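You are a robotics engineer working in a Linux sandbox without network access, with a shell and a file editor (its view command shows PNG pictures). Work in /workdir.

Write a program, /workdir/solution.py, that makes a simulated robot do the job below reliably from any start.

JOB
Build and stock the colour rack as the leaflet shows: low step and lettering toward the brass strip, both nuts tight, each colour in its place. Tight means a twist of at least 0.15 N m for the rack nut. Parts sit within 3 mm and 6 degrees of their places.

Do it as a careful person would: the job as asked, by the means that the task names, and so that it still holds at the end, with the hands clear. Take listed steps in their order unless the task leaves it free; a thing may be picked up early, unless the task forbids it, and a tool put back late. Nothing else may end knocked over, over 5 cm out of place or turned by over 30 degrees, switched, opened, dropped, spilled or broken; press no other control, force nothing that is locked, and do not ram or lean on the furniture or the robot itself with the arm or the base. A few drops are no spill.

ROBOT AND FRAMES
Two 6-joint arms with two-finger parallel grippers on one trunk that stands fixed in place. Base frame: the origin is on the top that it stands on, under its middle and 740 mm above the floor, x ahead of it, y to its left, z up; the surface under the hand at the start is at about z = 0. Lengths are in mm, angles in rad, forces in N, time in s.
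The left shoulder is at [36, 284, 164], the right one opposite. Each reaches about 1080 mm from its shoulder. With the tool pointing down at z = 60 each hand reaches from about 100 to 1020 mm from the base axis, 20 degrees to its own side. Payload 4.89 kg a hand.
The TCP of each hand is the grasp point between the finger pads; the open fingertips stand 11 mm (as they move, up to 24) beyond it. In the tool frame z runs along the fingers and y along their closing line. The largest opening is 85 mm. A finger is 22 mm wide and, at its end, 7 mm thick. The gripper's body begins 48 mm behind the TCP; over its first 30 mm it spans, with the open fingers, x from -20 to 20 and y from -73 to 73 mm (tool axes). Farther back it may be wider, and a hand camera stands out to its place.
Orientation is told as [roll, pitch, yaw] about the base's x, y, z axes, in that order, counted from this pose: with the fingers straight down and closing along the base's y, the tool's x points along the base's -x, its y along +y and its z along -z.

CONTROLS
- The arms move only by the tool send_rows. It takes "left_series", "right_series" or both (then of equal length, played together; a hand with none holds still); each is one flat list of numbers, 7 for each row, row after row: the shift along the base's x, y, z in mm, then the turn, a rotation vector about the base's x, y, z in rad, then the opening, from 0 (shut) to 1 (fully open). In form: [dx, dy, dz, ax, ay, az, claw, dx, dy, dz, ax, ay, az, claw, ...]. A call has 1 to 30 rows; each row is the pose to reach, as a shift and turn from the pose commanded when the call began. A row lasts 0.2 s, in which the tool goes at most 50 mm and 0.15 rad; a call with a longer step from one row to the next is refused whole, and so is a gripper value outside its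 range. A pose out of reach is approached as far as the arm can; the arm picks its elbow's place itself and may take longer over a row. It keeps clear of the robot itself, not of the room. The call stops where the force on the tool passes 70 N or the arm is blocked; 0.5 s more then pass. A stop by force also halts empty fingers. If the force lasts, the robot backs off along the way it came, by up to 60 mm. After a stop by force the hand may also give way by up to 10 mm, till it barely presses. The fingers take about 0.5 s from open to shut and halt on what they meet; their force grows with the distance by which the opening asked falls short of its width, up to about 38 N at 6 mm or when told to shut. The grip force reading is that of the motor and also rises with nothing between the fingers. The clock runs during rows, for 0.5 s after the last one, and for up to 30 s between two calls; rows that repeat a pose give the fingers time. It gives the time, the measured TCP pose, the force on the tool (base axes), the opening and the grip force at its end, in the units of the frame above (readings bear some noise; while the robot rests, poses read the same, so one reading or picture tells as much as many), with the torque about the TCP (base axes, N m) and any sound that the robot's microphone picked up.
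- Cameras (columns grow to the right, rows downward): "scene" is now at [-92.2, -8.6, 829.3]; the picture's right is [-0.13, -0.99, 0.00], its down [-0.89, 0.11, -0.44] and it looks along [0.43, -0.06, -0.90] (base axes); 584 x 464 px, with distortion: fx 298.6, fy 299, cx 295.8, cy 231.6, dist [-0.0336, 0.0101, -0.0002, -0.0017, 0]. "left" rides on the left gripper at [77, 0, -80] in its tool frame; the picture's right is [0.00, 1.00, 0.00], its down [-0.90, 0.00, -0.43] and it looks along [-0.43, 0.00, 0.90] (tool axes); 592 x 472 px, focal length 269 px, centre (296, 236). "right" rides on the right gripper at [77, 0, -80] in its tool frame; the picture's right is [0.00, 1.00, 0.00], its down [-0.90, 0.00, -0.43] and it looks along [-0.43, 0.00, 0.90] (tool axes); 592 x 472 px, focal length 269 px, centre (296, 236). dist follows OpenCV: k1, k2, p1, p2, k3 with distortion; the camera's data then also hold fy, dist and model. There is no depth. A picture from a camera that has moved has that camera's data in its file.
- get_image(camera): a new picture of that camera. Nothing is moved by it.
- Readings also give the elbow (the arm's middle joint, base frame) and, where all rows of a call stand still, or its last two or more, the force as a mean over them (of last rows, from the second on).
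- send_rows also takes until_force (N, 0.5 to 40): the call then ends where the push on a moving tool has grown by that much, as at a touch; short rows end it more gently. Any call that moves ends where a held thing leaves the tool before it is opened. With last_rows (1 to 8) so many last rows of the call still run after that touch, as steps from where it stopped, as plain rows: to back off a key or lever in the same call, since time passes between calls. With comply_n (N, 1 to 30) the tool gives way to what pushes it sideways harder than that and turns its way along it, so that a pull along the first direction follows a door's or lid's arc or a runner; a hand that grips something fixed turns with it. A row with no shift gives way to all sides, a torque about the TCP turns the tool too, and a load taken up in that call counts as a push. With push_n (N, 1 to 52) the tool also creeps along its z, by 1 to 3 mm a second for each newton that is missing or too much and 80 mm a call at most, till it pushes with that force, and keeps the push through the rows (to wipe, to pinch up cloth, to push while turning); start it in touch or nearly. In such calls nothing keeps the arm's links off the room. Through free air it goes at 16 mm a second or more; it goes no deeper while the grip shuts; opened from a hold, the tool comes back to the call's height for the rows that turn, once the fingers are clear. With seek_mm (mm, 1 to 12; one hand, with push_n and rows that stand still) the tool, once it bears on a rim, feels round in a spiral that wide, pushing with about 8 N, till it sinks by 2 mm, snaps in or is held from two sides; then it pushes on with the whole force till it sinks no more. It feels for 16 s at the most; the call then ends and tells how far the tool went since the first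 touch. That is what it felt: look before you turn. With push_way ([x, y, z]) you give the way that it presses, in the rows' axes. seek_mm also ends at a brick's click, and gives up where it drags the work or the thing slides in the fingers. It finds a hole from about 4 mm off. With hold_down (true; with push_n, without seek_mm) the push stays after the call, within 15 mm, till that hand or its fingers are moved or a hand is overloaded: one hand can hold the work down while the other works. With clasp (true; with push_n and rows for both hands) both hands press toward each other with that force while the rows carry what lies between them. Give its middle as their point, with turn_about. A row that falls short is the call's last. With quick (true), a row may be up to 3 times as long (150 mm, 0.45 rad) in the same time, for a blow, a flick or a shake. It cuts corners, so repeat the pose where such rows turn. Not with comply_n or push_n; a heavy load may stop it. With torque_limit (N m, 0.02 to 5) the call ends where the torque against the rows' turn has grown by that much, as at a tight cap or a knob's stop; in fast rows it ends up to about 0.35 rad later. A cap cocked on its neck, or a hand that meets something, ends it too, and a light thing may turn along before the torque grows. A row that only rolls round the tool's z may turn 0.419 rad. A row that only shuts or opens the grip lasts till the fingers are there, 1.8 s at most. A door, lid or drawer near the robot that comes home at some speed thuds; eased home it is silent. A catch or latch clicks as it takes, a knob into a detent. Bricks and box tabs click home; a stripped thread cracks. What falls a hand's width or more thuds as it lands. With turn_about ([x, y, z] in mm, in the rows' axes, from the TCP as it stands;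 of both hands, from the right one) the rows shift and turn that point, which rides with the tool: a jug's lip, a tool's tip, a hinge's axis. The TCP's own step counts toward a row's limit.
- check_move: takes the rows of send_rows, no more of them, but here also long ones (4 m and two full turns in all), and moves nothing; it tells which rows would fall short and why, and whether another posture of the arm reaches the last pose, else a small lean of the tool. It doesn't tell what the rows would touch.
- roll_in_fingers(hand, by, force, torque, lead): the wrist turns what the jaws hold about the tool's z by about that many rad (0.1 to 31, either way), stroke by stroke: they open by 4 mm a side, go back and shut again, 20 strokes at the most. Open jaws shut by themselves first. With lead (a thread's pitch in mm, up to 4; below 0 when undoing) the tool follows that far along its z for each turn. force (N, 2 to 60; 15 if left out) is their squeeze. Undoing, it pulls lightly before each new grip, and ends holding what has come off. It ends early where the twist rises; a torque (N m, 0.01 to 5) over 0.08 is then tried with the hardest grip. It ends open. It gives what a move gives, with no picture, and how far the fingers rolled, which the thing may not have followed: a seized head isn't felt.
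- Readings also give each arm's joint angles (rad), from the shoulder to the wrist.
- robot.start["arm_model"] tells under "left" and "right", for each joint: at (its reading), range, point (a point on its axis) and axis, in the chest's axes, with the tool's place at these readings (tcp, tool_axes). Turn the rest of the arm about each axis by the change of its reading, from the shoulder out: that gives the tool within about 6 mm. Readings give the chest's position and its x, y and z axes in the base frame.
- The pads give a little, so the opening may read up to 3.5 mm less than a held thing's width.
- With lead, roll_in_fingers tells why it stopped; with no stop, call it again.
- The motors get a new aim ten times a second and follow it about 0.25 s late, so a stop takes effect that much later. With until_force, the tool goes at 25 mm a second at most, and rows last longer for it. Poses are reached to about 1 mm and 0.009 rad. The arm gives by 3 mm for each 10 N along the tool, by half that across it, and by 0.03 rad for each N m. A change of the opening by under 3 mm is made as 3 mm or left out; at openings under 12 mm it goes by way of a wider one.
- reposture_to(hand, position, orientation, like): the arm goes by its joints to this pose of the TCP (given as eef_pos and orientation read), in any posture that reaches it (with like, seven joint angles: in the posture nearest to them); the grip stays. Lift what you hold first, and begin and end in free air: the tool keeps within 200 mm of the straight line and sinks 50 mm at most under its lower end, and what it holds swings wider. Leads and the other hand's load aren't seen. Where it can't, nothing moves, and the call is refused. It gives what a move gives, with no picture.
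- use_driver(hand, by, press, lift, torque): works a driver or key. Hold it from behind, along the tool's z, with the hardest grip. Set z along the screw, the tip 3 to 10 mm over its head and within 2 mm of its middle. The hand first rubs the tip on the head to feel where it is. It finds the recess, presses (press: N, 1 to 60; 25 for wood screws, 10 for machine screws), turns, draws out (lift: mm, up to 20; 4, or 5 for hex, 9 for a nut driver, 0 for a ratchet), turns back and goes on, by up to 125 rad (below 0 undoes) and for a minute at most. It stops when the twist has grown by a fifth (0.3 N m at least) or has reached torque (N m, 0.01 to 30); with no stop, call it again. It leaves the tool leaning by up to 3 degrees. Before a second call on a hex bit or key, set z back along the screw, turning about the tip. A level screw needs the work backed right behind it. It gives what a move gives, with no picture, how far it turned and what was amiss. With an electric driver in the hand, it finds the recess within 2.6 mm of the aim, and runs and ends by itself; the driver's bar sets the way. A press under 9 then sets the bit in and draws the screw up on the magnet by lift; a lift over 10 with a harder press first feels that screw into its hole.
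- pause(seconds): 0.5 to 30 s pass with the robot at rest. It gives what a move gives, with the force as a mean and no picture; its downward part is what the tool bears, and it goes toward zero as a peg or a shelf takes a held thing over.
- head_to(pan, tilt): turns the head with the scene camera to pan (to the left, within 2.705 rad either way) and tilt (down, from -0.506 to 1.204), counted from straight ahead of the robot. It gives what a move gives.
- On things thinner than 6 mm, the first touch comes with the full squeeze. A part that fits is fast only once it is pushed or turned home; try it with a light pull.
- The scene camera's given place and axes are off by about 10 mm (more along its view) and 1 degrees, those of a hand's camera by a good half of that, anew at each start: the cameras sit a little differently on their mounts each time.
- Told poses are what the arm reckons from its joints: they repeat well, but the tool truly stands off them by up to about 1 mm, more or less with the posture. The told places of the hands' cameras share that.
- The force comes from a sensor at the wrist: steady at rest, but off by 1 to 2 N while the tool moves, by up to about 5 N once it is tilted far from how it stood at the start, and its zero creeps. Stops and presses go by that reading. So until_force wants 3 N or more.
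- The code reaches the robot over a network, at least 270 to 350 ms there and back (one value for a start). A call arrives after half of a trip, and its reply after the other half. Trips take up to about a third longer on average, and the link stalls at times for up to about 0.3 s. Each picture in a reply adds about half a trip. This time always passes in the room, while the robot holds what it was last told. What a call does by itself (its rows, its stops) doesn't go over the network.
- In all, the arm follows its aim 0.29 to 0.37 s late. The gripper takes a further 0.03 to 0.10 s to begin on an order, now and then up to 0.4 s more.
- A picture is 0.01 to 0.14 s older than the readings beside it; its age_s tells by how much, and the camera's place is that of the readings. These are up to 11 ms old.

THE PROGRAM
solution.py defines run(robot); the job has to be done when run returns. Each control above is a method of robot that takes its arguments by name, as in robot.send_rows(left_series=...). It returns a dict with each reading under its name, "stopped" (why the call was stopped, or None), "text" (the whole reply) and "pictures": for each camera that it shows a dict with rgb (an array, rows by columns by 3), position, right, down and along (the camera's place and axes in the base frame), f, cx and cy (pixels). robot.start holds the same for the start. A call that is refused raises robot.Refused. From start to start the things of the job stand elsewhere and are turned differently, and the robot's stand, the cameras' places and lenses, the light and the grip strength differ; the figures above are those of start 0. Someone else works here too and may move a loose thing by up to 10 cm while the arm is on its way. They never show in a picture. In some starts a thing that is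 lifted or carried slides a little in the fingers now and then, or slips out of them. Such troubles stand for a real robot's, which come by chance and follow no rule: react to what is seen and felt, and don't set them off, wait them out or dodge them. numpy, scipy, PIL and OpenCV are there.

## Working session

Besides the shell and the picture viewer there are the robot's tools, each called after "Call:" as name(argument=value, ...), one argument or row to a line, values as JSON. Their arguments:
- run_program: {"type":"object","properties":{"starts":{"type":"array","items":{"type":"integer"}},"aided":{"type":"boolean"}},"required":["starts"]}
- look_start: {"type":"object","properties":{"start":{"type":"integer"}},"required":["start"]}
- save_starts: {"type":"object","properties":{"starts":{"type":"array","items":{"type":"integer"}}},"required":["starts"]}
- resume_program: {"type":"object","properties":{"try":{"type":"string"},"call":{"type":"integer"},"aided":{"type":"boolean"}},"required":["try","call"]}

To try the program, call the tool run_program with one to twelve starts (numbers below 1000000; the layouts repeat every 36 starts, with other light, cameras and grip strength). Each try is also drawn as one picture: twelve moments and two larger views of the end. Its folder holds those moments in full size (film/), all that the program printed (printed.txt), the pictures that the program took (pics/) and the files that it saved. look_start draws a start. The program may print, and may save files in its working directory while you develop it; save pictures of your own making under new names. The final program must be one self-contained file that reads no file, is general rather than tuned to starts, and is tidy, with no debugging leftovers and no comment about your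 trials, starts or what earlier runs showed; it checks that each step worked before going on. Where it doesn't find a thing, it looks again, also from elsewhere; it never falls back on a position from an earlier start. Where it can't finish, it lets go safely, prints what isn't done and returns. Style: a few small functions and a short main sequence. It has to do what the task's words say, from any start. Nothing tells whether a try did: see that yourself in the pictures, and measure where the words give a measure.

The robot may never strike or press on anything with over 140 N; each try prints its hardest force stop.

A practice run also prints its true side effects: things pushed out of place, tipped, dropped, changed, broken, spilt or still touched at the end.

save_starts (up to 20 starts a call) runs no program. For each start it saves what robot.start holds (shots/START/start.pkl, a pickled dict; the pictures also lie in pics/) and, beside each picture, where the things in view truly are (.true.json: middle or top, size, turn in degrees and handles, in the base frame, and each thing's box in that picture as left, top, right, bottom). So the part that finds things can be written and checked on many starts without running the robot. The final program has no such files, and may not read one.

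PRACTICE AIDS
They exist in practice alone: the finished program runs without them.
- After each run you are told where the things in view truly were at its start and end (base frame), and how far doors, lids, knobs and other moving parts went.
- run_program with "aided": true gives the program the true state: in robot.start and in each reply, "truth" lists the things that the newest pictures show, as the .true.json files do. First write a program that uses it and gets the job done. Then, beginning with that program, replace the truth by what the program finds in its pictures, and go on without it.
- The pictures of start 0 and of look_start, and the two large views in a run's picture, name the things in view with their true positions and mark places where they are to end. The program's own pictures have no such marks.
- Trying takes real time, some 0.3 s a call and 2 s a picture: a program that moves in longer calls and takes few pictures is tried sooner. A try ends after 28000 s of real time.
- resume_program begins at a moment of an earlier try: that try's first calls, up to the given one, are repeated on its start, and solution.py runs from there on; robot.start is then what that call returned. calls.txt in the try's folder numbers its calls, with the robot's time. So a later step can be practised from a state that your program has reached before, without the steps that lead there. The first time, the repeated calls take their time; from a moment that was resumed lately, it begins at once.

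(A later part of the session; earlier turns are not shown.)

```bash
cd /workdir && cat src/60_job.py
```

```text
# ---------------------------------------------------------------- the job

SURVEY = [((170, -320), -2.2, .45), ((150, 100), -1.57, .15), ((500, 330), 0, .3), ((320, 540), 0, 0)]
CALIBRATION = [(0, 1.3, .25, 320), (50, 0, .1, 260), (0, 0, .65, 260), (-50, 0, .1, 260), (0, -1.3, .25, 320)]
WITNESS = [(.9, 290), (1.1, 300), (.7, 330), (.9, 360)]
SPREAD, RELEASE = 11., 7.   # how much wider than a part the fingers open to take it and to let it go
THREAD = .8                 # the nuts' pitch
TIGHT, NIP = .16, .3        # the least torque in N m that a nut must take, and the most that it is given
SPIRAL = [.175 * turn * np.array([np.cos(turn), np.sin(turn)]) for turn in np.sqrt(np.linspace(30, 290, 20))]


def overlap(part, hand, opening):
    """How far a hand must draw back for its fingertips to clear a part."""
    x, _, z = apply(inv(hand), part.points).T
    return max(0, z[abs(x) < 17].max(initial=-25) + tip_depth(opening))


class Job:
    def __init__(self, robot):
        self.robot, self.world = robot, World()
        self.arms = [Arm(robot, name) for name in ('right', 'left')]

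    # -- getting about

    def other(self, arm):
        return self.arms[arm is self.arms[0]]

    def room(self, arm, poses, opening, part=None, grip=None, later=False):
        """The least room round a hand and its wrist at these poses, and round the part if it is carried: now, or
        later, when the other arm has made way."""
        things, other, hand = self.world.obstacles(part), self.other(arm), hand_boxes(opening)
        feet = np.vstack([FOOT + (*arm.base, 0), FOOT + (*other.base, 0)])
        waiting = other.parking if later and not other.load else other.aim
        points = np.vstack([things, MAST, *other.links(waiting)])
        idle = apply(waiting, skin(hand_boxes(other.opening), 12.))
        rooms = []
        for pose in poses:
            upper, lower = arm.links(pose)
            rooms += [clearance(hand, pose, np.vstack([points, upper, idle])), clearance(hand, pose, feet) - 12,
                      clearance(arm.wrist_boxes, arm.wrist(pose), things)]
            if grip is not None:
                near = np.vstack([points, feet, upper, lower])
                rooms += [clearance(part.kind.boxes, pose @ grip, near), lowest(part.kind.boxes, pose @ grip)]
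        return min(rooms)

    def route(self, arm, goal, floor=0.):
        """The lowest level way to a pose that keeps clear of everything, else a climbing one, or None."""
        def room(poses):
            return self.room(arm, poses, arm.opening, arm.load, arm.grip)

        start, top, tries = arm.aim, max(arm.aim[2, 3], goal[2, 3], floor), 0
        for height in np.r_[top:460:30, top - 30:start[2, 3]:-40]:
            *up, a = arm.ascent(start, height)
            *down, b = arm.ascent(goal, max(height, top))
            up, down, needed = up[1:] + [a], down[::-1], min(18, room([a, b]) - 1)
            if needed < 3 or room(up + down) <= 0:
                continue
            for way in (way for way in arm.detours(a, b) if room(way) >= needed):
                if arm.can(up, way, down):
                    return up + way + down
                tries += 1
            if tries > 5:
                break

    @staticmethod
    def take(arm, way):
        start = arm.aim
        arm.follow(way)
        arm.trail += [start] + way

    def travel(self, arm, goal):
        """Go to a pose; where no way leads on from here, first back up the way that the hand came."""
        for _ in range(6):
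            if way := self.route(arm, goal):
                return self.take(arm, way)
            stops = [arm.aim] + arm.trail[:-4:-1]
            back = sum(map(line, stops, stops[1:]), [])
            if not back or self.room(arm, back, arm.opening, arm.load, arm.grip) < 3:
                break
            del arm.trail[-3:]
            arm.follow(back)
        raise Trouble(f'the {arm.name} hand has no free way')

    def park(self, *arms):
        for arm in arms:
            if not arm.parked and not arm.load:
                self.travel(arm, arm.parking)

    def look_from(self, arm, poses, floor=0.):
        """Views from those of the poses that the arm can get to."""
        for pose in poses:
            way = self.room(arm, [pose], arm.opening, arm.load, arm.grip) > 15 and self.route(arm, pose, floor)
            if way:
                self.take(arm, way)
                yield arm.look()

    def look_round(self, spot, distances, slant, count):
        """So many views of a spot from different sides, by the hand that gets there best."""
        views = []
        for arm in sorted(self.arms, key=lambda arm: abs(np.linalg.norm(spot[:2] - arm.base) - 480)):
            self.park(self.other(arm))
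            arm.claw, ahead = 1., np.arctan2(*(spot[:2] - arm.base)[::-1])
            for turn in 0, 1.4, -1.4, 2.5, -2.5:
                poses = [sight(spot, ahead + turn, slant, distance) for distance in distances]
                view = next(self.look_from(arm, [pose for pose in poses if arm.strain(pose) < 1]), None)
                views += [view.hide_hand()] if view else []
                if len(views) == count:
                    return views
        return views

    # -- finding things

    def overlook(self, arm, shift=0.):
        """Views of the arm's half of the table."""
        self.park(self.other(arm))
        arm.claw = 1.
        poses = [sight((x + shift, y * arm.side, 0), yaw * arm.side + shift / 100, slant, 430)
                 for (x, y), yaw, slant in SURVEY]
        return [view.hide_hand() for view in self.look_from(arm, poses, 300)]

    def find_plinth(self, arm):
        for view in self.look_from(arm, [sight((400, y, 0), 0, .2, 430) for y in (-80, -330, 170)], 300):
            pose = spot_plinth(view, frame(400, view.camera[1, 3]), (280, 400), .5)
            if agreement([view], plinth_edges, pose) > .6:
                return level(pose)
        raise Trouble('the plinth was not found')

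    def calibrate(self, arm):
        """Fit the arm's camera, and the arm itself, to the plinth. Gives the views taken."""
        plinth = self.world.plinth
        for _ in range(2):
            seen = self.find_plinth(arm)
            poses = [sight(apply(seen, (0, y * arm.side, 18)), heading(seen) + yaw * arm.side, slant, distance)
                     for y, yaw, slant, distance in CALIBRATION]
            views = list(self.look_from(arm, poses[:1], 300)) + list(self.look_from(arm, poses[1:]))
            seen = calibrate(arm, views, seen)
            if len(views) > 2 and agreement(views, plinth_edges, seen) > .6:
                if plinth.pose is not None and gap(plinth.pose, seen) < 6:
                    arm.shift_frame(level(plinth.pose) @ inv(level(seen)))
                plinth.pose = arm.frame_error @ seen
                return [view.hide_hand() for view in views]
        raise Trouble(f'the {arm.name} camera could not be calibrated')

    def read_leaflet(self, arm):
        rack, views = self.world.plinth.pose, []
        poses = [sight(apply(rack, (150, y, 40)), heading(rack), .75, 280) for y in (-10, 60, -90, 140)]
        for view in self.look_from(arm, poses):
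            views.append(view.hide_hand())
            if len(views) > 1 and self.world.read_leaflet(views):
                return views
        raise Trouble('the leaflet could not be read')

    def survey(self):
        views = []
        for arm in self.arms:
            self.park(self.other(arm))
            views += self.calibrate(arm)
            if not self.world.stock:
                views += self.read_leaflet(arm)
            views += self.overlook(arm)
        for part in sorted(self.world.parts, key=lambda part: part.kind is NUT):
            self.world.find(views, part)

    def search(self, part):
        """Look for a part round its last place, unless that is in doubt, then all over the table, then so from
        other viewpoints."""
        world, views = self.world, []
        if part.pose is not None and part.doubt % 3 < 2:
            spot = frame(*part.middle[:2], 20)
            views = self.look_round(spot[:3, 3], (340, 400), .4, 3)
            world.review(views, but=part)
            if views and world.find(views, part, spot, (190, 190), .12, fallen=True):
                return True
        for shift in 0, 60, -60:
            for arm in self.arms:
                views += self.overlook(arm, shift)
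            if world.find(views, part, least=.3) or world.find(views, part, fallen=True):
                return True
            views = []

    def look_for(self, part):
        """Find a part again, and see from close by how it stands or lies."""
        if not self.search(part):
            part.pose = None
            raise Trouble('it was not found')
        if part.kind.round or not part.standing:
            nearest, slant = 130 + part.kind.size.max() / 2, .3 + .4 * abs(part.pose[2, 2])
            views = self.look_round(part.middle, (nearest, nearest + 50, nearest + 110), slant, 3)
            if len(views) > 1:
                self.world.fit_twins(views, part)
            if part.kind.lidded:
                part.pose = lid_up(views, part)
        self.park(*self.arms)

    # -- taking a part

    def effort(self, arm, part, hand, hold, spread):
        """What it costs to hold a part with the hand at a pose: infinite where the hand does not get there."""
        other = self.other(arm)
        taken = other.load and np.linalg.norm(hand[:3, 3] - other.aim[:3, 3]) < 50
        if tilt(hand) > .97 or abs(hand[2, 1]) > .66 or arm.strain(hand) > 1 or taken:
            return np.inf
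        way = [withdrawn(hand, 1.2), withdrawn(hand, 25), raised(withdrawn(hand, 55), 40)]
        room = self.room(arm, way, hold.width + spread, part, later=True)
        if room < 1.5 or lowest(hand_boxes(hold.width), hand) < .4:
            return np.inf
        cramped = self.room(arm, [raised(hand, 70), raised(hand, 140)], hold.width, part, inv(hold.pose), True) < 6
        again = any(np.allclose(hand[:3, :3], old[:3, :3], atol=.3) and gap(hand, old) < 9 for old in part.tried)
        return arm.strain(hand) + 3 * tilt(hand) + 3 / room + 2 * (cramped + again)

    def stances(self, arm, part, poses, hold, spread, squareness=.15):
        """Those of a part's poses, turned about its axis, at which it can be so held, each after its cost and the
        cheapest first."""
        found = []
        for pose in (pose @ frame(yaw=turn) for pose, turn in product(poses, part.kind.symmetry)):
            twist = abs(wrap(heading(pose @ hold.pose) - heading(self.world.plinth.pose)))
            found.append((self.effort(arm, part, pose @ hold.pose, hold, spread) + squareness * twist, pose))
        return sorted((stance for stance in found if stance[0] < np.inf), key=lambda stance: stance[0])

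    def readiness(self, part, pose, holds):
        """What it would cost to take a part from a pose with the best of some holds."""
        return min((cost for arm, hold in product(self.arms, holds)
                    for cost, _ in self.stances(arm, part, [pose], hold, SPREAD)), default=np.inf)

    def destinations(self, part):
        """Holds and poses to take a part to, the most useful first: its place; upright where something stood
        before; lying there or on the plinth, ready to be set upright; hanging in the air for the other hand."""
        world, kind = self.world, part.kind
        final = [hold for hold in kind.holds if hold.final]
        yield final, [world.target(part)]
        spots = [world.plinth.pose @ frame(0, y, 18) for y in (-45, 45)] if kind.stand else world.spots
        upright = [spot for spot in spots if gap(spot, part.pose) > 30 * part.standing and not kind.stand]
        lying = [spot @ pose for spot, pose in product(spots, kind.lying)
                 if not part.standing and gap(spot, part.pose) > 40 * kind.round]
        for poses, count, holds in (upright, 2, final), (lying, 12, [h for h in kind.holds if tilt(h.pose) < 1]):
            poses = sorted(world.free(part, poses), key=lambda pose: self.readiness(part, pose, holds))
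            yield from ((kind.holds, poses[first:first + count]) for first in range(0, len(poses), count))
        if kind is SHELF and tilt(part.pose) > 2:
            yield kind.holds, world.free(part, HANGING)

    def options(self, part, holds, goals):
        """The ways to bring a part to one of some poses: cost, arm, which of the like parts, hold, and its poses as
        it is taken and as it is placed. Of like parts, a fallen one comes first, then those that crowd the rack."""
        world = self.world
        alike = [loose for loose in world.known if loose.kind is part.kind and not loose.installed]
        free = [arm for arm in self.arms if not arm.load]
        for arm, hold, loose in product(free, holds, alike if part.standing else [part]):
            takings = self.stances(arm, loose, [loose.pose], hold, SPREAD)[:5]
            placings = takings and self.stances(arm, loose, goals, hold, RELEASE, 1 if part.kind.round else .15)[:2]
            extra = hold.cost + .4 * arm.parked + (part.kind is SHELF) * gap(loose.pose, world.plinth.pose) / 25
            for (taking, start), (placing, goal) in product(takings, placings):
                yield extra + taking + placing, arm, loose, hold, start, goal

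    def approach(self, arm, part, grasp, end):
        """A way to above a grasp from which the hand gets down to it, with some to spare, and on to an end."""
        over = raised(withdrawn(grasp, overlap(part, grasp, 10) + 40), 40)
        near = [frame(*shift) @ grasp for shift in ring(4, -3, 4)] + [raised(grasp, 32), over]
        self.park(self.other(arm))
        way = self.route(arm, over)
        ending = [end, withdrawn(end, 45)]
        if way and any(arm.can(way, near, carry, ending) for carry in arm.detours(over, raised(end, 120))):
            return way

    def plan(self, part):
        """Bring a hand over the part in the best way that is in reach. Gives the arm and where the part can go."""
        for destination in self.destinations(part):
            options = sorted(self.options(part, *destination), key=lambda option: option[0])
            for _, arm, loose, hold, start, goal in options[:60]:
                loose.tried.append(start @ hold.pose)
                if way := self.approach(arm, loose, start @ hold.pose, goal @ hold.pose):
                    part.swap(loose)
                    part.pose, part.attempts = start, part.attempts + 1
                    arm.hold, arm.claw = hold, (hold.width + SPREAD) / 85
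                    self.take(arm, way)
                    return arm, goal
        raise Trouble('it is out of reach')

    def home_in(self, arm, part, reaches, slack=8.):
        """Correct a loose part's pose from close by."""
        expected, middle, views = part.pose, part.middle, [arm.look().hide_hand()]
        if self.other(arm).load:
            agree = self.world.fit(views, [part], (5, 5, 5, .02, .06, .02), reaches=reaches)
        else:
            agree = self.world.fit_level(views, part, reaches)
        if agree < .4 / part.attempts ** .5 or np.linalg.norm(part.middle - middle) > slack:
            part.pose = expected
            raise Trouble('it is not where it was seen')
        part.note(part.pose)

    def pick(self, arm, part):
        """Come down on a part and grip it."""
        hold = arm.hold
        clear = overlap(part, part.pose @ hold.pose, hold.width)
        self.home_in(arm, part, (9, 4, 2))
        arm.go(withdrawn(part.pose @ hold.pose, clear + 10))
        self.home_in(arm, part, (4, 2))
        arm.go(withdrawn(part.pose @ hold.pose, clear + 4))
        arm.go(part.pose @ hold.pose, 5., until_force=6)
        if hold.width > 10:
            self.home_in(arm, part, (6, 3, 2), 2.5)
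        arm.set_opening(hold.width - 9)
        if not arm.gripping:
            raise Trouble(f'the fingers closed to {arm.opening:.0f} mm')
        arm.load, arm.grip, arm.source, part.misses = part, inv(hold.pose), part.pose, []
        if not part.kind.stand and part.points[:, 2].min() < 2:
            self.world.spots.append(frame(*part.middle[:2], yaw=heading(part.pose)))

    def lift(self, arm, part):
        """Raise a gripped part, edging away from anything that it would brush on its way up."""
        def room(shift):
            column = [frame(*shift * min(z / 24, 1)) @ raised(arm.aim, z) for z in (5, 10, 16, 24, 50, 90, 130, 170)]
            return min(self.room(arm, column, arm.opening, part, arm.grip), 8) - np.linalg.norm(shift) / 20

        upward = unit(UP - arm.aim[2, 1] * arm.aim[:3, 1])
        arm.go(frame(*upward * (26 if part.kind.stand else 8)) @ arm.aim, 8.)
        for shift in sorted(np.vstack([np.zeros(3), ring(20, 0, 8), ring(45, 0, 8)]), key=room, reverse=True):
            way = line(arm.aim, frame(*shift) @ raised(arm.aim, 24), 10.)
            if not shift.any() or arm.can(way):
                return arm.follow(way)

    def hand_over(self, giver, part, pose):
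        """Hold a part up for the other hand to take by its other face. Gives that arm and where the part can go."""
        self.travel(giver, pose @ inv(giver.grip))
        part.pose = giver.pose @ giver.grip
        taker, goal = self.plan(part)
        self.world.fit_held([taker.look().hide_hand()], part, giver.pose)
        self.pick(taker, part)
        taker.source = self.world.spots[-1]
        self.release(giver, part)
        self.park(giver)
        return taker, goal

    # -- putting it in

    def witness(self, arm):
        """A view of a held plate's face by the other hand, brought into line with the rack."""
        other, plate = self.other(arm), arm.aim @ arm.grip
        middle = apply(plate, (0, 0, 45))
        ahead = np.arctan2(*(middle[:2] - other.base)[::-1])
        yaws = [heading(arm.aim) + side + turn for side in (-QUARTER, QUARTER) for turn in (0, -.4, .4, -.6, .6)]
        yaws.sort(key=lambda yaw: abs(wrap(yaw - ahead)) + 2 * abs(np.cos(yaw - heading(plate))))
        poses = [sight(middle, yaw, slant, distance) for slant, distance in WITNESS for yaw in yaws]
        other.claw = 1.
        for view in self.look_from(other, [pose for pose in poses if other.strain(pose) < 1]):
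            self.park(other)
            view.hide_hand().hide_hand(arm)
            rack = level(self.world.plinth.pose)
            seen = refine([view], self.world.shape(self.world.rack, rack), rack, (1, 1, .3, 0, 0, .002), (4, 2))
            view.told = inv(other.frame_error) @ rack @ inv(seen) @ other.frame_error @ view.told
            return [view]
        return []

    def view_rack(self, arm):
        """Look at the whole rack from its front and note how it stands. Gives the view, if the hand got to one."""
        self.park(self.other(arm))
        rack, views = self.world.plinth.pose, []
        poses = [sight(apply(rack, (10, 0, 60)), heading(rack), slant, distance)
                 for slant, distance in ((.45, 290), (.3, 320), (.15, 350))]
        for view in self.look_from(arm, poses):
            if arm.load:
                arm.load.pose = view.hand @ arm.grip
            views = [view.hide_hand()]
            if self.world.find_rack(views):
                return views
        if views or not arm.load:
            raise Trouble('the rack is not where it was seen')

    def measure(self, arm, part):
        """See where the rack stands and how the part sits in the fingers; the other hand looks too at a plate.
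        Gives whether the rack was where it was expected."""
        world, kind = self.world, part.kind
        view = arm.look().hide_hand()
        part.pose = view.hand @ arm.grip
        if kind is not SHELF and not world.fit_rack([view], .3):
            return False
        if part in world.stock:
            world.fit([view], part.supports, (.5, .5, 0, 0, 0, 0), reaches=(2, 2))
        views = (self.witness(arm) if kind.stand else []) + [view] * (arm.hold.width > 10)
        if views and world.fit_held(views, part, view.hand) < .3:
            raise Trouble('it is not seen in the fingers')
        arm.grip = inv(view.hand) @ part.pose
        return True

    @staticmethod
    def align(arm, target, height):
        """Hold the part square over a pose. Gives the hand's pose that has the part there."""
        goal = target @ inv(arm.grip)
        for _ in range(4):
            error = abs(coords(inv(goal) @ arm.pose)[3:]).max()
            if error < (.02 if arm.load.kind.round else .0035):
                break
            if error < .015:
                arm.go(raised(goal, height) @ frame(yaw=.025))
            arm.go(raised(goal, height))
        hand = arm.pose
        return frame(*target[:3, 3] - (hand @ arm.grip)[:3, 3] + hand[:3, 3] - arm.aim[:3, 3]) @ arm.aim

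    @staticmethod
    def lower(arm, goal, seated=3.):
        """Let the part down to its goal; where it catches, rub it round in a spiral under a light push until it
        sinks. Gives whether it got there."""
        near = raised(goal, arm.load.kind.entry + 3.5)
        arm.send(line(arm.aim, near, 5.) + [near], until_force=8)
        push = 4 + max(0., arm.reply[arm.name + '_wrist_force'][2])
        arm.send(line(arm.aim, raised(goal, -2.5), 1.6), until_force=4)
        for shifts in np.split(np.array(SPIRAL + SPIRAL[::-1] + SPIRAL), 12):
            if arm.pose[2, 3] - goal[2, 3] < seated or not arm.gripping:
                break
            height = arm.aim[2, 3] - goal[2, 3]
            arm.send([frame(*shift, height) @ goal for shift in shifts], push_n=push, push_way=[0, 0, -1])
        if not arm.gripping:
            raise Trouble('it left the fingers')
        return arm.pose[2, 3] - goal[2, 3] < seated

    def insert(self, arm, part, goal):
        """Bring a held part to its place and set it in."""
        kind, turn = part.kind, inv(self.world.target(part)) @ goal
        height = kind.entry + (14 if kind.round else 20)
        aside = frame(y=-22 * np.sign(part.place[1, 3]) * (kind is SIDE))
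        for count in range(3):
            if count or kind is SHELF:
                self.view_rack(arm)
            self.travel(arm, raised(self.world.target(part) @ aside @ turn @ inv(arm.grip), height))
            if not self.measure(arm, part):
                continue
            goal = self.align(arm, self.world.target(part) @ turn, height)
            if self.lower(arm, goal, 7 if kind is NUT else 3):
                return arm.press(2)
            arm.go(raised(arm.aim, height + goal[2, 3] - arm.aim[2, 3]), 10.)
        raise Trouble('it does not go in')

    def slacken(self, arm, part):
        """Ease a nut that is on its stud, and draw its side to the right distance from the other."""
        world, (side,) = self.world, part.supports
        shift = frame(*-world.splay * np.sign(side.place[1, 3]) * world.plinth.pose[:3, 1])
        arm.go(shift @ arm.aim @ frame(yaw=.5))
        side.pose = shift @ side.pose

    def tighten(self, arm, part):
        """Run a nut down its stud until it takes the torque, then nip it up as far as the fingers hold."""
        seat = (self.world.target(part) @ inv(arm.grip))[2, 3]
        part.pose, arm.load, arm.grip = self.world.target(part), None, None
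        for torque in np.linspace(TIGHT + .03, TIGHT, 7):
            tight = arm.roll(25, torque, THREAD)
            if arm.pose[2, 3] < seat - 1:
                arm.go(raised(arm.aim, seat + 1 - arm.pose[2, 3]))
            if tight:
                return arm.roll(1.5, NIP, THREAD)
        raise Trouble('it does not get tight')

    @staticmethod
    def release(arm, part):
        """Open the fingers and draw them back."""
        if arm.load:
            part.pose = arm.pose @ arm.grip
        width, arm.load, arm.grip, arm.hold = arm.hold.width, None, None, None
        arm.set_opening(max(width + RELEASE, 14))
        arm.go(withdrawn(arm.aim, overlap(part, arm.aim, width) + 20), 15.)

    def put(self, arm, part, pose):
        """Set a held part down outside the rack."""
        height = part.kind.entry + 35
        self.travel(arm, raised(pose @ inv(arm.grip), height))
        self.lower(arm, self.align(arm, pose, height), 3 if part.kind.stand else 10)
        self.release(arm, part)

    def inspect(self, arm, part):
        """Check by sight that a part sits in its place, and note how the rack stands now."""
        world, kind = self.world, part.kind
        part.pose = world.target(part)
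        if kind.round:
            views = [arm.look().hide_hand()]
            world.fit_rack(views, .3)
        else:
            arm.claw = 1.
            views = self.view_rack(arm)
        if kind is NUT:
            clamped = [piece for nut in world.nuts if nut.installed for piece in (nut, *nut.supports)]
            world.fit(views, world.shelves[2:] + clamped, (1, 1, 0, 0, 0, .005), reaches=(2, 2))
        part.pose = world.target(part)
        if world.fit(views, [part], kind.play, reaches=(4, 2)) < .35 or not world.sits(part):
            raise Trouble('it does not sit in its place')
        if kind is NUT:
            part.supports[0].pose = frame(*(part.pose - world.target(part))[:2, 3]) @ part.supports[0].pose
            if clamped and abs(world.splay) > 1 + .1 * part.attempts:
                raise Trouble('it holds its side at the wrong distance for the back board')
        part.installed = True
        for built in () if kind.round else world.rack[1:]:
            if not built.kind.round:
                built.pose = world.plinth.pose @ level(inv(world.plinth.pose) @ built.pose, built.place[2, 3])
                world.fit(views, [built], (1, 1, 0, 0, 0, .01), reaches=(2, 2))

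    # -- the whole

    def let_go(self, part):
        """Put back what a hand still holds or, failing that, set it down where it is; then draw the hand clear."""
        for arm in sorted((arm for arm in self.arms if arm.hold), key=lambda arm: bool(arm.load)):
            arm.press(0)
            if arm.load and arm.gripping:
                with suppress(Trouble):
                    self.park(self.other(arm))
                    self.put(arm, part, arm.source)
            if arm.load and arm.gripping:
                drop = lowest(part.kind.boxes, arm.pose @ arm.grip) + 3
                arm.send(line(arm.aim, raised(arm.aim, -drop), 4.), until_force=4)
            with suppress(Trouble):
                arm.hold and self.release(arm, part)

    def attempt(self, part):
        """Take a part and bring it to its place or, where no one grip does that, to where the next grip can."""
        on_stud = part.kind is NUT and self.world.sits(part, 7)
        part.misses.append(part.middle)
        arm, goal = self.plan(part)
        self.pick(arm, part)
        if on_stud:
            self.slacken(arm, part)
        else:
            self.lift(arm, part)
            if np.allclose(goal[:3, 3], HANGING[0][:3, 3]):
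                arm, goal = self.hand_over(arm, part, goal)
            if gap(goal, self.world.target(part)) > 1:
                return self.put(arm, part, goal)
            self.insert(arm, part, goal)
        if part.kind is NUT:
            self.tighten(arm, part)
        self.release(arm, part)
        self.inspect(arm, part)

    def install(self, part):
        """Put a part in its place; when a step fails, find the part again and start anew. Gives whether it is in."""
        for count in range(12):
            try:
                if count or part.pose is None or part.knocked:
                    self.look_for(part)
                    part.installed, part.knocked = part.kind is not NUT and self.world.sits(part), False
                if not part.installed:
                    self.attempt(part)
            except Trouble as trouble:
                print(f'The {part.kind.name}: {trouble}.')
                self.let_go(part)
            if part.installed or part.pose is None:
                return part.installed
        return False

    def build(self):
        """Install what is missing, in the leaflet's order, and look the result over. Gives whether all is in."""
        world = self.world
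        for part in world.parts:
            if not part.installed and not self.install(part) and part not in world.stock:
                raise Trouble(f'the rack cannot be built without the {part.kind.name}')
        world.review(self.look_round(apply(world.plinth.pose, (0, 0, 80)), (300, 360), .35, 3))
        return all(part.installed for part in world.parts)


def run(robot):
    job = Job(robot)
    try:
        job.survey()
        if not job.build():
            job.build()
    except Trouble as trouble:
        print(f'Stopped: {trouble}.')
    with suppress(Trouble):
        job.park(*job.arms)
    missing = [part.kind.name for part in job.world.parts if not part.installed]
    print('Not in the rack: ' + ', '.join(missing) if missing else 'The rack is built and stocked.')
```

```bash
cd /workdir && cat src/10_geometry.py src/20_parts.py
```

```text
"""Builds the colour rack and stocks it as its leaflet shows.

Lengths are in mm and angles in rad. A pose is a 4 x 4 matrix in the base frame. A hand's frame sits at its TCP,
with y along the closing line and z up while the fingers point down. The rack's frame sits under the middle of the
plinth, with x from the brass strip toward the back board.
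"""
import colorsys
from contextlib import suppress
from dataclasses import dataclass, field
from itertools import product
from typing import Callable, Sequence

import cv2
import numpy as np
from scipy.optimize import least_squares, linear_sum_assignment
from scipy.spatial.transform import Rotation


class Trouble(Exception):
    """A step did not work."""


# ---------------------------------------------------------------- geometry

X, Y, Z, ROLL, PITCH, YAW = range(6)
UP = np.array([0., 0., 1.])


def frame(x=0., y=0., z=0., roll=0., pitch=0., yaw=0.):
    pose = np.eye(4)
    pose[:3, :3] = Rotation.from_euler('xyz', [roll, pitch, yaw]).as_matrix()
    pose[:3, 3] = x, y, z
    return pose


def posed(axes, position):
    return np.block([[axes, np.reshape(position, (3, 1))], [0, 0, 0, 1]])


def coords(pose):
    return np.r_[pose[:3, 3], Rotation.from_matrix(pose[:3, :3]).as_euler('xyz')]


def inv(pose):
    return np.linalg.inv(pose)


def apply(pose, points):
    return np.asarray(points, float) @ pose[:3, :3].T + pose[:3, 3]


def raised(pose, height):
    return frame(z=height) @ pose


def withdrawn(hand, distance):
    """A hand's pose drawn back along its fingers."""
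    return hand @ frame(z=distance)


def tilt(pose):
    return float(np.arccos(np.clip(pose[2, 2], -1, 1)))


def heading(pose):
    return float(np.arctan2(pose[1, 0], pose[0, 0]))


def level(pose, z=0.):
    return frame(*pose[:2, 3], z, yaw=heading(pose))


def wrap(angle):
    return (angle + np.pi) % (2 * np.pi) - np.pi


def unit(vectors):
    return vectors / np.maximum(np.linalg.norm(vectors, axis=-1, keepdims=True), 1e-9)


def gap(a, b):
    """Level distance between two poses."""
    return float(np.linalg.norm(a[:2, 3] - b[:2, 3]))


def ring(radius, z, count=24, x=0., y=0.):
    angles = np.linspace(0, 2 * np.pi, count, endpoint=False)
    return np.column_stack([x + radius * np.cos(angles), y + radius * np.sin(angles), np.full(count, z)])


def corners(box):
    return np.array(list(product(*box)), float)


def lowest(boxes, pose):
    return min(apply(pose, corners(box))[:, 2].min() for box in boxes)


def skin(boxes, pitch=5.):
    """Points spread over the faces of boxes, each given as its ranges in x, y and z."""
    points = []
    for box in boxes:
        axes = [np.linspace(low, high, int(abs(high - low) / pitch) + 2) for low, high in box]
        grid = np.stack(np.meshgrid(*axes), -1).reshape(-1, 3)
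        points.append(grid[((grid == [a[0] for a in axes]) | (grid == [a[-1] for a in axes])).any(1)])
    return np.vstack(points)


def clearance(boxes, pose, points):
    """The least distance of points from boxes that stand at a pose."""
    local = apply(inv(pose), points)
    ranges = np.array(boxes, float)
    local = local[((local > ranges[:, :, 0].min(0) - 40) & (local < ranges[:, :, 1].max(0) + 40)).all(1)]
    outside = np.maximum(np.maximum(ranges[:, None, :, 0] - local, local - ranges[:, None, :, 1]), 0)
    return float(np.sqrt((outside ** 2).sum(2).min(initial=40 ** 2)))


def hidden_by(box, eye, points, margin=1.):
    """Which points a box hides from an eye."""
    ends = (np.array(box).T + [[-margin], [margin]] - eye)[:, None] / (points - eye + 1e-9)
    enter, leave = ends.min(0).max(1), ends.max(0).min(1)
    return (enter < np.minimum(leave, 1)) & (leave > 0)


def line(start, goal, stride=42.):
    """Poses along a straight line."""
    turn = Rotation.from_matrix(start[:3, :3].T @ goal[:3, :3]).as_rotvec()
    shift = goal[:3, 3] - start[:3, 3]
    count = int(max(np.linalg.norm(shift) / stride, np.linalg.norm(turn) / .13)) + 1
    return [posed(start[:3, :3] @ Rotation.from_rotvec(turn * share).as_matrix(), start[:3, 3] + shift * share)
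            for share in np.arange(1, count + 1) / count]


# ---------------------------------------------------------------- shapes
# A shape gives, for an eye in its frame, groups of edge samples: a colour, the points, the way along the edge and
# the way out of the coloured area.

def edge(colour, start, end, out, pitch=5.):
    start, end = np.array(start, float), np.array(end, float)
    count = max(3, int(np.linalg.norm(end - start) / pitch))
    points = np.linspace(start, end, count + 2)[1:-1]
    return colour, points, np.tile(unit(end - start), (count, 1)), np.tile(out, (count, 1))


def rectangle(colour, xs, ys, z, pitch=6.):
    return ([edge(colour, (xs[0], y, z), (xs[1], y, z), (0, way, 0), pitch) for y, way in zip(ys, (-1, 1))]
            + [edge(colour, (x, ys[0], z), (x, ys[1], z), (way, 0, 0), pitch) for x, way in zip(xs, (-1, 1))])


def circle(colour, radius, z, x=0., count=24):
    out = ring(1, 0, count)
    return colour, ring(radius, z, count, x), np.cross((0, 0, 1), out), out


def plate(colour, profile, half, eye):
    """The silhouette of an upright plate whose profile runs clockwise in x and z. A face that is seen nearly
    edge-on shows no colour and is left out."""
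    points = np.insert(np.array(profile + profile[:1], float), 1, 0, axis=1)
    outs = np.cross(unit(np.diff(points, axis=0)), (0, 1, 0))
    facing = ((eye - points[:-1]) * outs).sum(1) > 0
    groups = []
    for start, end, out, rim in zip(points, points[1:], outs, facing):
        for way in np.array([(0, -1, 0), (0, 1, 0)]):
            face = eye @ way > half + .06 * np.linalg.norm(eye - (0, 0, 60))
            if face != rim:
                groups.append(edge(colour, start + half * way, end + half * way, out if face else way))
    for k in np.flatnonzero(facing != np.roll(facing, 1)):
        if np.cross(outs[k - 1], outs[k])[1] > 0:
            groups.append(edge(colour, points[k] - (0, half, 0), points[k] + (0, half, 0), outs[k - 1] + outs[k]))
    return groups


def lathe(colour, profile, eye, count=40):
    """The silhouette of a convex body that is round about z; its profile lists radii and heights."""
    points = np.vstack([ring(radius, z, 40) for radius, z in profile])
    middle = points.mean(0)
    ahead, *across = np.linalg.svd([middle - eye])[2]
    flat = (points - eye) @ np.transpose(across) / ((points - eye) @ ahead)[:, None]
    hull = cv2.convexHull(np.float32(1000 * flat), returnPoints=False)[:, 0]
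    hull = np.r_[hull, hull[0]]
    run = np.r_[0, np.cumsum(np.linalg.norm(np.diff(flat[hull], axis=0), axis=1))]
    steps = np.linspace(0, run[-1], count, endpoint=False)
    outline = np.column_stack([np.interp(steps, run, values) for values in points[hull].T])
    along = unit(np.roll(outline, -1, 0) - np.roll(outline, 1, 0))
    out = unit(np.cross(along, outline - eye))
    return colour, outline, along, out * np.sign(((outline - middle) * out).sum(1))[:, None]


def can_profile(radius, bottom, top, rim=1.1):
    return [(radius - rim, bottom), (radius - .3 * rim, bottom + .3 * rim), (radius, bottom + rim),
            (radius, top - rim), (radius - .3 * rim, top - .3 * rim), (radius - rim, top)]


def only(group, keep):
    return group[0], *(values[keep] for values in group[1:])


def moved_edges(groups, pose):
    return [(colour, apply(pose, points), along @ pose[:3, :3].T, out @ pose[:3, :3].T)
            for colour, points, along, out in groups]


def edge_probes(groups, offset=3., stride=2):
    """Pairs of points just inside and just outside edges."""
    return [(colour, (points - offset * out)[::stride], (points + offset * out)[::stride])
            for colour, points, _, out in groups]


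def plate_probes(colour, spots, beyond):
    """Pairs of points in a plate and in the air, beside it and beyond its profile."""
    inner = np.insert(np.array(spots, float), 1, 0, axis=1)
    return [(colour, inner, inner + shift) for shift in ((0, 14, 8), (0, -14, 8))] + [
        (colour, inner, np.insert(np.array(beyond, float), 1, 0, axis=1))]


def drum_probes(colour, radius, height):
    """Pairs of points in a cylinder and in the air round and above it."""
    return [(colour, ring(radius - 5, z, 8), ring(radius + 6, z, 8)) for z in (4, height - 4)] + [
        (colour, ring(5, height - 4, 8), ring(9, height + 12, 8))]


# ---------------------------------------------------------------- the parts

COLOURS = {'red': (356, .72), 'orange': (20, .78), 'green': (124, .56), 'blue': (226, .65),
           'black': (0, 0), 'beige': (31, .35), 'purple': (273, .66), 'yellow': (50, .83),
           'gold': (43, .72), 'pink': (333, .42), 'silver': (215, .09), 'teal': (180, .8),
           'brass': (42, .78), 'rose': (350, .38), 'plum': (303, .24), 'mauve': (280, .1)}
SIDE_Y, POCKETS = 114., (75., 25., -25., -75.)
STEPS = (-52.5, 38.), (-5.5, 66.), (41.5, 94.)
FLOORS = 0, 18, 49, 77, 105     # the heights of the table, the plinth and the shelves
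SIDE_PROFILE = [(-80, 16), (-80, 36), (-33, 36), (-33, 64), (14, 64), (14, 92), (61, 92), (61, 103), (68, 103),
                (68, 92), (73.2, 92), (73.2, 103), (80, 103), (80, 16), (52, 16), (52, 6.5), (-67, 6.5), (-67, 16)]
BOARD_HALF = [(114, 128), (120, 126.4), (124.4, 122), (126, 116), (126, 0), (117.6, 0), (117.6, 12), (110.4, 12),
              (110.4, 0)]
BOARD_PROFILE = [(-x, z) for x, z in reversed(BOARD_HALF)] + BOARD_HALF
BOTTLE_PROFILE = [(14, 0), (15, 1), (15, 27), (12.5, 34), (9, 36.5)]
BOTTLE_CAP = (-9, 9), (-9, 9), (37, 68)
LEANS = 0, .25, -.25, .45, -.45, .65
QUARTER = np.pi / 2
TIPPING = .65, .65 - QUARTER    # the farthest that a hand near the table leans toward its camera, and away from it
LYING_LEANS = *LEANS, TIPPING[1], QUARTER, -QUARTER
ALL_ROUND = np.arange(16) * np.pi / 8


def tip_depth(opening):
    """How far the fingertips stand beyond the TCP."""
    return np.sqrt(57.15 ** 2 - (opening / 2 - 5.4) ** 2) - 32.4


class Hold:
    """A way to hold a part: the width between the pads, and the hand's pose in the part's frame. It is given by
    the pinch, the hand's frame moved to 6 mm from the fingertips. Only from a final hold is a part set in the rack."""

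    def __init__(self, width, pinch, cost=0., final=True):
        self.width, self.pose, self.cost = width, pinch @ frame(z=tip_depth(width) - 6), cost
        self.final = final and tilt(self.pose) < 1


def pinch(tips, x=0., yaw=0., lean=0.):
    """The pinch on an upright part that has the fingertips at a height."""
    return frame(x, 0, tips + 11 * abs(np.sin(lean)) + 6 * np.cos(lean), pitch=-lean, yaw=yaw)


def round_holds(width, tips, height):
    """Holds on a container: upright, lying, on its head, and from end to end."""
    return ([Hold(width, pinch(tips, lean=lean)) for lean in LYING_LEANS]
            + [Hold(width, frame(z=height, pitch=np.pi) @ pinch(tips, lean=lean)) for lean in TIPPING if width == 30]
            + [Hold(height, frame(z=height / 2, roll=roll), 1) for roll in (QUARTER, -QUARTER)])


def edge_hold(yaw, lean):
    """A hold on both ends of a side's top step, which can be taken while the side lies flat."""
    back = np.sign(lean) * (11 * np.cos(lean) + 6 * abs(np.sin(lean)) - 2)
    return Hold(66, frame(47, 0, 75, yaw=yaw) @ frame(-back, pitch=-lean), 9)


@dataclass(eq=False)
class Kind:
    """What is known of a kind of part."""
    name: str
    shape: Callable
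    probes: list
    boxes: list
    holds: Sequence = ()
    turns: Sequence = (0.,)             # the yaws at which it may lie and look different
    symmetry: Sequence = (0.,)          # the yaws at which it looks the same
    entry: float = 6.                   # how far above its place it first meets the rack
    play: Sequence = (2, 2, 0, 0, 0, 0)     # how far it may sit off its place, in each coordinate
    rest: float = 0.                    # the height of its frame before it is picked up
    stand: Sequence = ()                # boxes round the stand that it is taken from
    rolls: Sequence = (0.,)             # the rolls at which it may come to lie when it falls
    lays: Sequence = (QUARTER,)         # the rolls at which it may be laid down for another grip
    underside: Sequence = ()            # its probes when it lies upside down
    twins: Sequence = ()                # poses in its own frame at which it looks nearly the same
    lidded: bool = False                # whether only the seam of a lid tells its top from its bottom

    def __post_init__(self):
        self.round, self.top = len(self.turns) == 1, self.boxes[-1][2][1]
        self.points = skin(self.boxes) if not self.round else np.vstack(
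            [ring(xs[1], z, 16) for xs, _, zs in self.boxes for z in np.linspace(*zs, 8)])
        self.middle, self.size = (self.points.min(0) + self.points.max(0)) / 2, np.ptp(self.points, axis=0)
        self.stand_points = skin(self.stand) if self.stand else np.zeros((0, 3))
        turned = [frame(roll=roll, yaw=yaw) @ frame(*-self.middle) for roll in self.lays for yaw in ALL_ROUND[::2]]
        self.lying = [raised(pose, -lowest(self.boxes, pose)) for pose in turned]


def plinth_edges(eye):
    slots = [group for y in (-SIDE_Y, SIDE_Y) for group in rectangle('dark', (-64.8, 56.8), (y - 3.8, y + 3.8), 18)]
    return slots + rectangle('brass', (-87, -79), (-90, 90), 18, 9.)


def pocket_edges(eye):
    return [circle('dark', 15.8, 11, x) for x in POCKETS]


def shelf_edges(eye):
    colour, z, pockets = ('light', 11, pocket_edges(eye)) if eye[2] > 5 else ('mauve', 0, [])
    holes = [circle('dark', 3.3, z, x, 8) for x in (-SIDE_Y, SIDE_Y)]
    rims = [rim for rim in rectangle(colour, (-126, 126), (-22, 22), z, 12.) if (eye - rim[1][0]) @ rim[3][0] < 0]
    return pockets + holes + rims


def nut_edges(eye):
    hull = lathe('brass', [(7, 0)] + can_profile(11.1, 4.1, 13.1, .2), eye)
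    holes = [circle('dark', 2.7, z, count=16) for z, way in ((0, -1), (13.1, 1)) if way * unit(eye)[2] > .5]
    return [only(hull, abs(hull[1][:, 2] - 2) > 1.7)] + holes


def container(colour, name, height, tips):
    return Kind(f'{colour} {name}', lambda eye: [lathe(colour, can_profile(15, 0, height), eye)],
                drum_probes(colour, 15, height), [((-15, 15), (-15, 15), (0, height))], round_holds(30, tips, height),
                symmetry=ALL_ROUND, rolls=(0, QUARTER), lidded=True)


def bottle(colour):
    def edges(eye):
        body = lathe(colour, BOTTLE_PROFILE, eye)
        return [only(body, ~hidden_by(BOTTLE_CAP, eye, body[1]))] + [circle(colour, 6.6, 68)] * int(eye[2] > 100)

    return Kind(f'{colour} bottle', edges, drum_probes(colour, 15, 28), [((-15, 15), (-15, 15), (0, 35)), BOTTLE_CAP],
                round_holds(17.5, 42, 68), symmetry=ALL_ROUND, rolls=(0, QUARTER))


PLINTH = Kind('plinth', plinth_edges, edge_probes(plinth_edges(None)), [((-90, 90), (-135, 135), (0, 18))],
              turns=np.arange(-.5, .5, .03))
SIDE = Kind('side', lambda eye: plate('rose', SIDE_PROFILE, 3, eye),
            plate_probes('rose', [(-74, 30), (-45, 30), (-27, 58), (2, 58), (20, 86), (48, 86), (75, 86), (75, 58)],
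                         [(-88, 30), (-45, 44), (-41, 58), (2, 72), (6, 86), (48, 102), (88, 86), (88, 58)]),
            [((-80, -33), (-3, 3), (6, 45)), ((-33, 14), (-3, 3), (6, 73)), ((14, 80), (-3, 3), (6, 103)),
             ((35, 40), (-3, 3), (103, 117))],
            [Hold(6, pinch(56, 22)), Hold(6, pinch(56, 22, np.pi), 1)]
            + [edge_hold(yaw, lean) for yaw in (QUARTER, -QUARTER) for lean in (*TIPPING, QUARTER, -QUARTER)],
            turns=np.arange(-np.pi, np.pi, .06), entry=10, play=(2, 2, 1, .01, .01, .02),
            stand=[((-84, 82), (-20, 20), (0, 16))], rolls=(0, QUARTER, -QUARTER), lays=(QUARTER, -QUARTER))
SHELF = Kind('shelf', shelf_edges, edge_probes(pocket_edges(None), 4.), [((-126, 126), (-22, 22), (0, 11))],
             [Hold(44, pinch(1.8, x, lean=lean), abs(x) / 40, lean < .3) for x in (0, -40, 40) for lean in LEANS]
             + [Hold(18.4, pinch(6.2, x, QUARTER), abs(x) / 40 + 3) for x in (0, -50, 50)]
             + [Hold(44, face @ pinch(1.5, x, lean=lean), 1, lean < .3) for x in (-20, 20) for lean in TIPPING
                for face in (frame(), frame(z=11, roll=np.pi))]
             + [Hold(11, frame(z=5.5, roll=QUARTER) @ pinch(6, yaw=yaw)) for yaw in (0, np.pi)],
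             turns=np.arange(-QUARTER, QUARTER, .05), symmetry=(0, np.pi), entry=25, play=(2, 2, 1, .01, .01, .02),
             underside=edge_probes(rectangle('mauve', (-126, 126), (-22, 22), 0, 10.), 7., 1),
             rolls=(0, QUARTER), lays=(1.1,), twins=[frame(x) for x in (-100, -50, 50, 100)])
BOARD = Kind('back board', lambda eye: plate('plum', BOARD_PROFILE, 2, eye),
             plate_probes('plum', list(product((-119, 119), (40, 80))) + list(product(range(-100, 101, 40), [121])),
                          list(product((-135, 135), (40, 80))) + list(product(range(-100, 101, 40), [138]))),
             [((-126, 126), (-2, 2), (0, 128))],
             [Hold(4, pinch(94, x, yaw), abs(x) / 10) for x in (0, -25, 25, -50, 50, -80, 80) for yaw in (0, np.pi)],
             turns=np.arange(-np.pi, 0, .04), entry=30, play=(2, 0, 1, .04, .01, .02), rest=5,
             stand=[((-80, 80), (-31, 31), (-5, 2)), ((-80, 80), (-14, 14), (2, 20))], rolls=(0, -.3, .3, -.6, .6),
             lays=())
NUT = Kind('nut', nut_edges, drum_probes('brass', 11.1, 13), [((-11.5, 11.5), (-11.5, 11.5), (0, 13))],
           [Hold(22.6, pinch(3.5)), Hold(22.6, pinch(8), 5)]
           + [Hold(22.6, pinch(1, -1.5 * np.sign(lean), lean=lean), final=False) for lean in LYING_LEANS[1:]]
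           + [Hold(22.6, frame(z=13, pitch=np.pi) @ pinch(1, -1.5 * np.sign(lean), lean=lean)) for lean in TIPPING],
           symmetry=ALL_ROUND, entry=14, rolls=(0, QUARTER, np.pi), twins=[frame(z=z, pitch=np.pi) for z in (13, 17)])
ROWS = [{colour: container(colour, 'pot', 26, 9) for colour in ('gold', 'pink', 'silver', 'teal')},
        {colour: container(colour, 'jar', 42, 18) for colour in ('black', 'beige', 'purple', 'yellow')},
        {colour: bottle(colour) for colour in ('red', 'orange', 'green', 'blue')}]

# The discs of the leaflet's plan, by row and from left to right, in a frame on the table under the plan's middle.
DISCS = np.array([[(9. * row, 19.1 * column, 42.4 + 15.4 * row) for column in (1.5, .5, -.5, -1.5)]
                  for row in (-1, 0, 1)])
LEAN = frame(pitch=-np.pi / 3)
BACKDROP = [((-24 + 15 * k, 140), (-112, 314), (26 * k, 26 * k + 26)) for k in range(11)] + [
    ((183, 190), (-800, 800), (0, 600))]


def plan_edges(eye):
    return [group for disc in DISCS.reshape(-1, 3) for group in moved_edges([circle('ink', 6, 0, count=10)],
                                                                            frame(*disc) @ LEAN)]


def hand_boxes(opening):
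    """Pads, finger links, palm, camera and body of a hand."""
    pad, tip = opening / 2, -tip_depth(opening)
    finger = [((-11, 11), (pad, pad + 7.5), (tip, tip + 6)), ((-11, 11), (pad, pad + 13.5), (tip + 6, tip + 40)),
              ((-16, 16), (pad, pad + 33), (tip + 40, 50)), ((-20, 20), (0, max(67, pad + 33)), (50, 95))]
    mirrored = [(xs, (-ys[1], -ys[0]), zs) for xs, ys, zs in finger]
    return finger + mirrored + [((-99, 55), (-18, 18), (82, 125)), ((-48, 48), (-48, 48), (98, 300))]


def finger_edges(eye):
    return [group for y in (-43.1, 43.1) for group in (edge('dark', (-8, y, -11), (8, y, -11), (0, 0, -1), 2.),
                                                       edge('dark', (11.2, y, -7), (11.2, y, 24), (1, 0, 0), 3.))]
```

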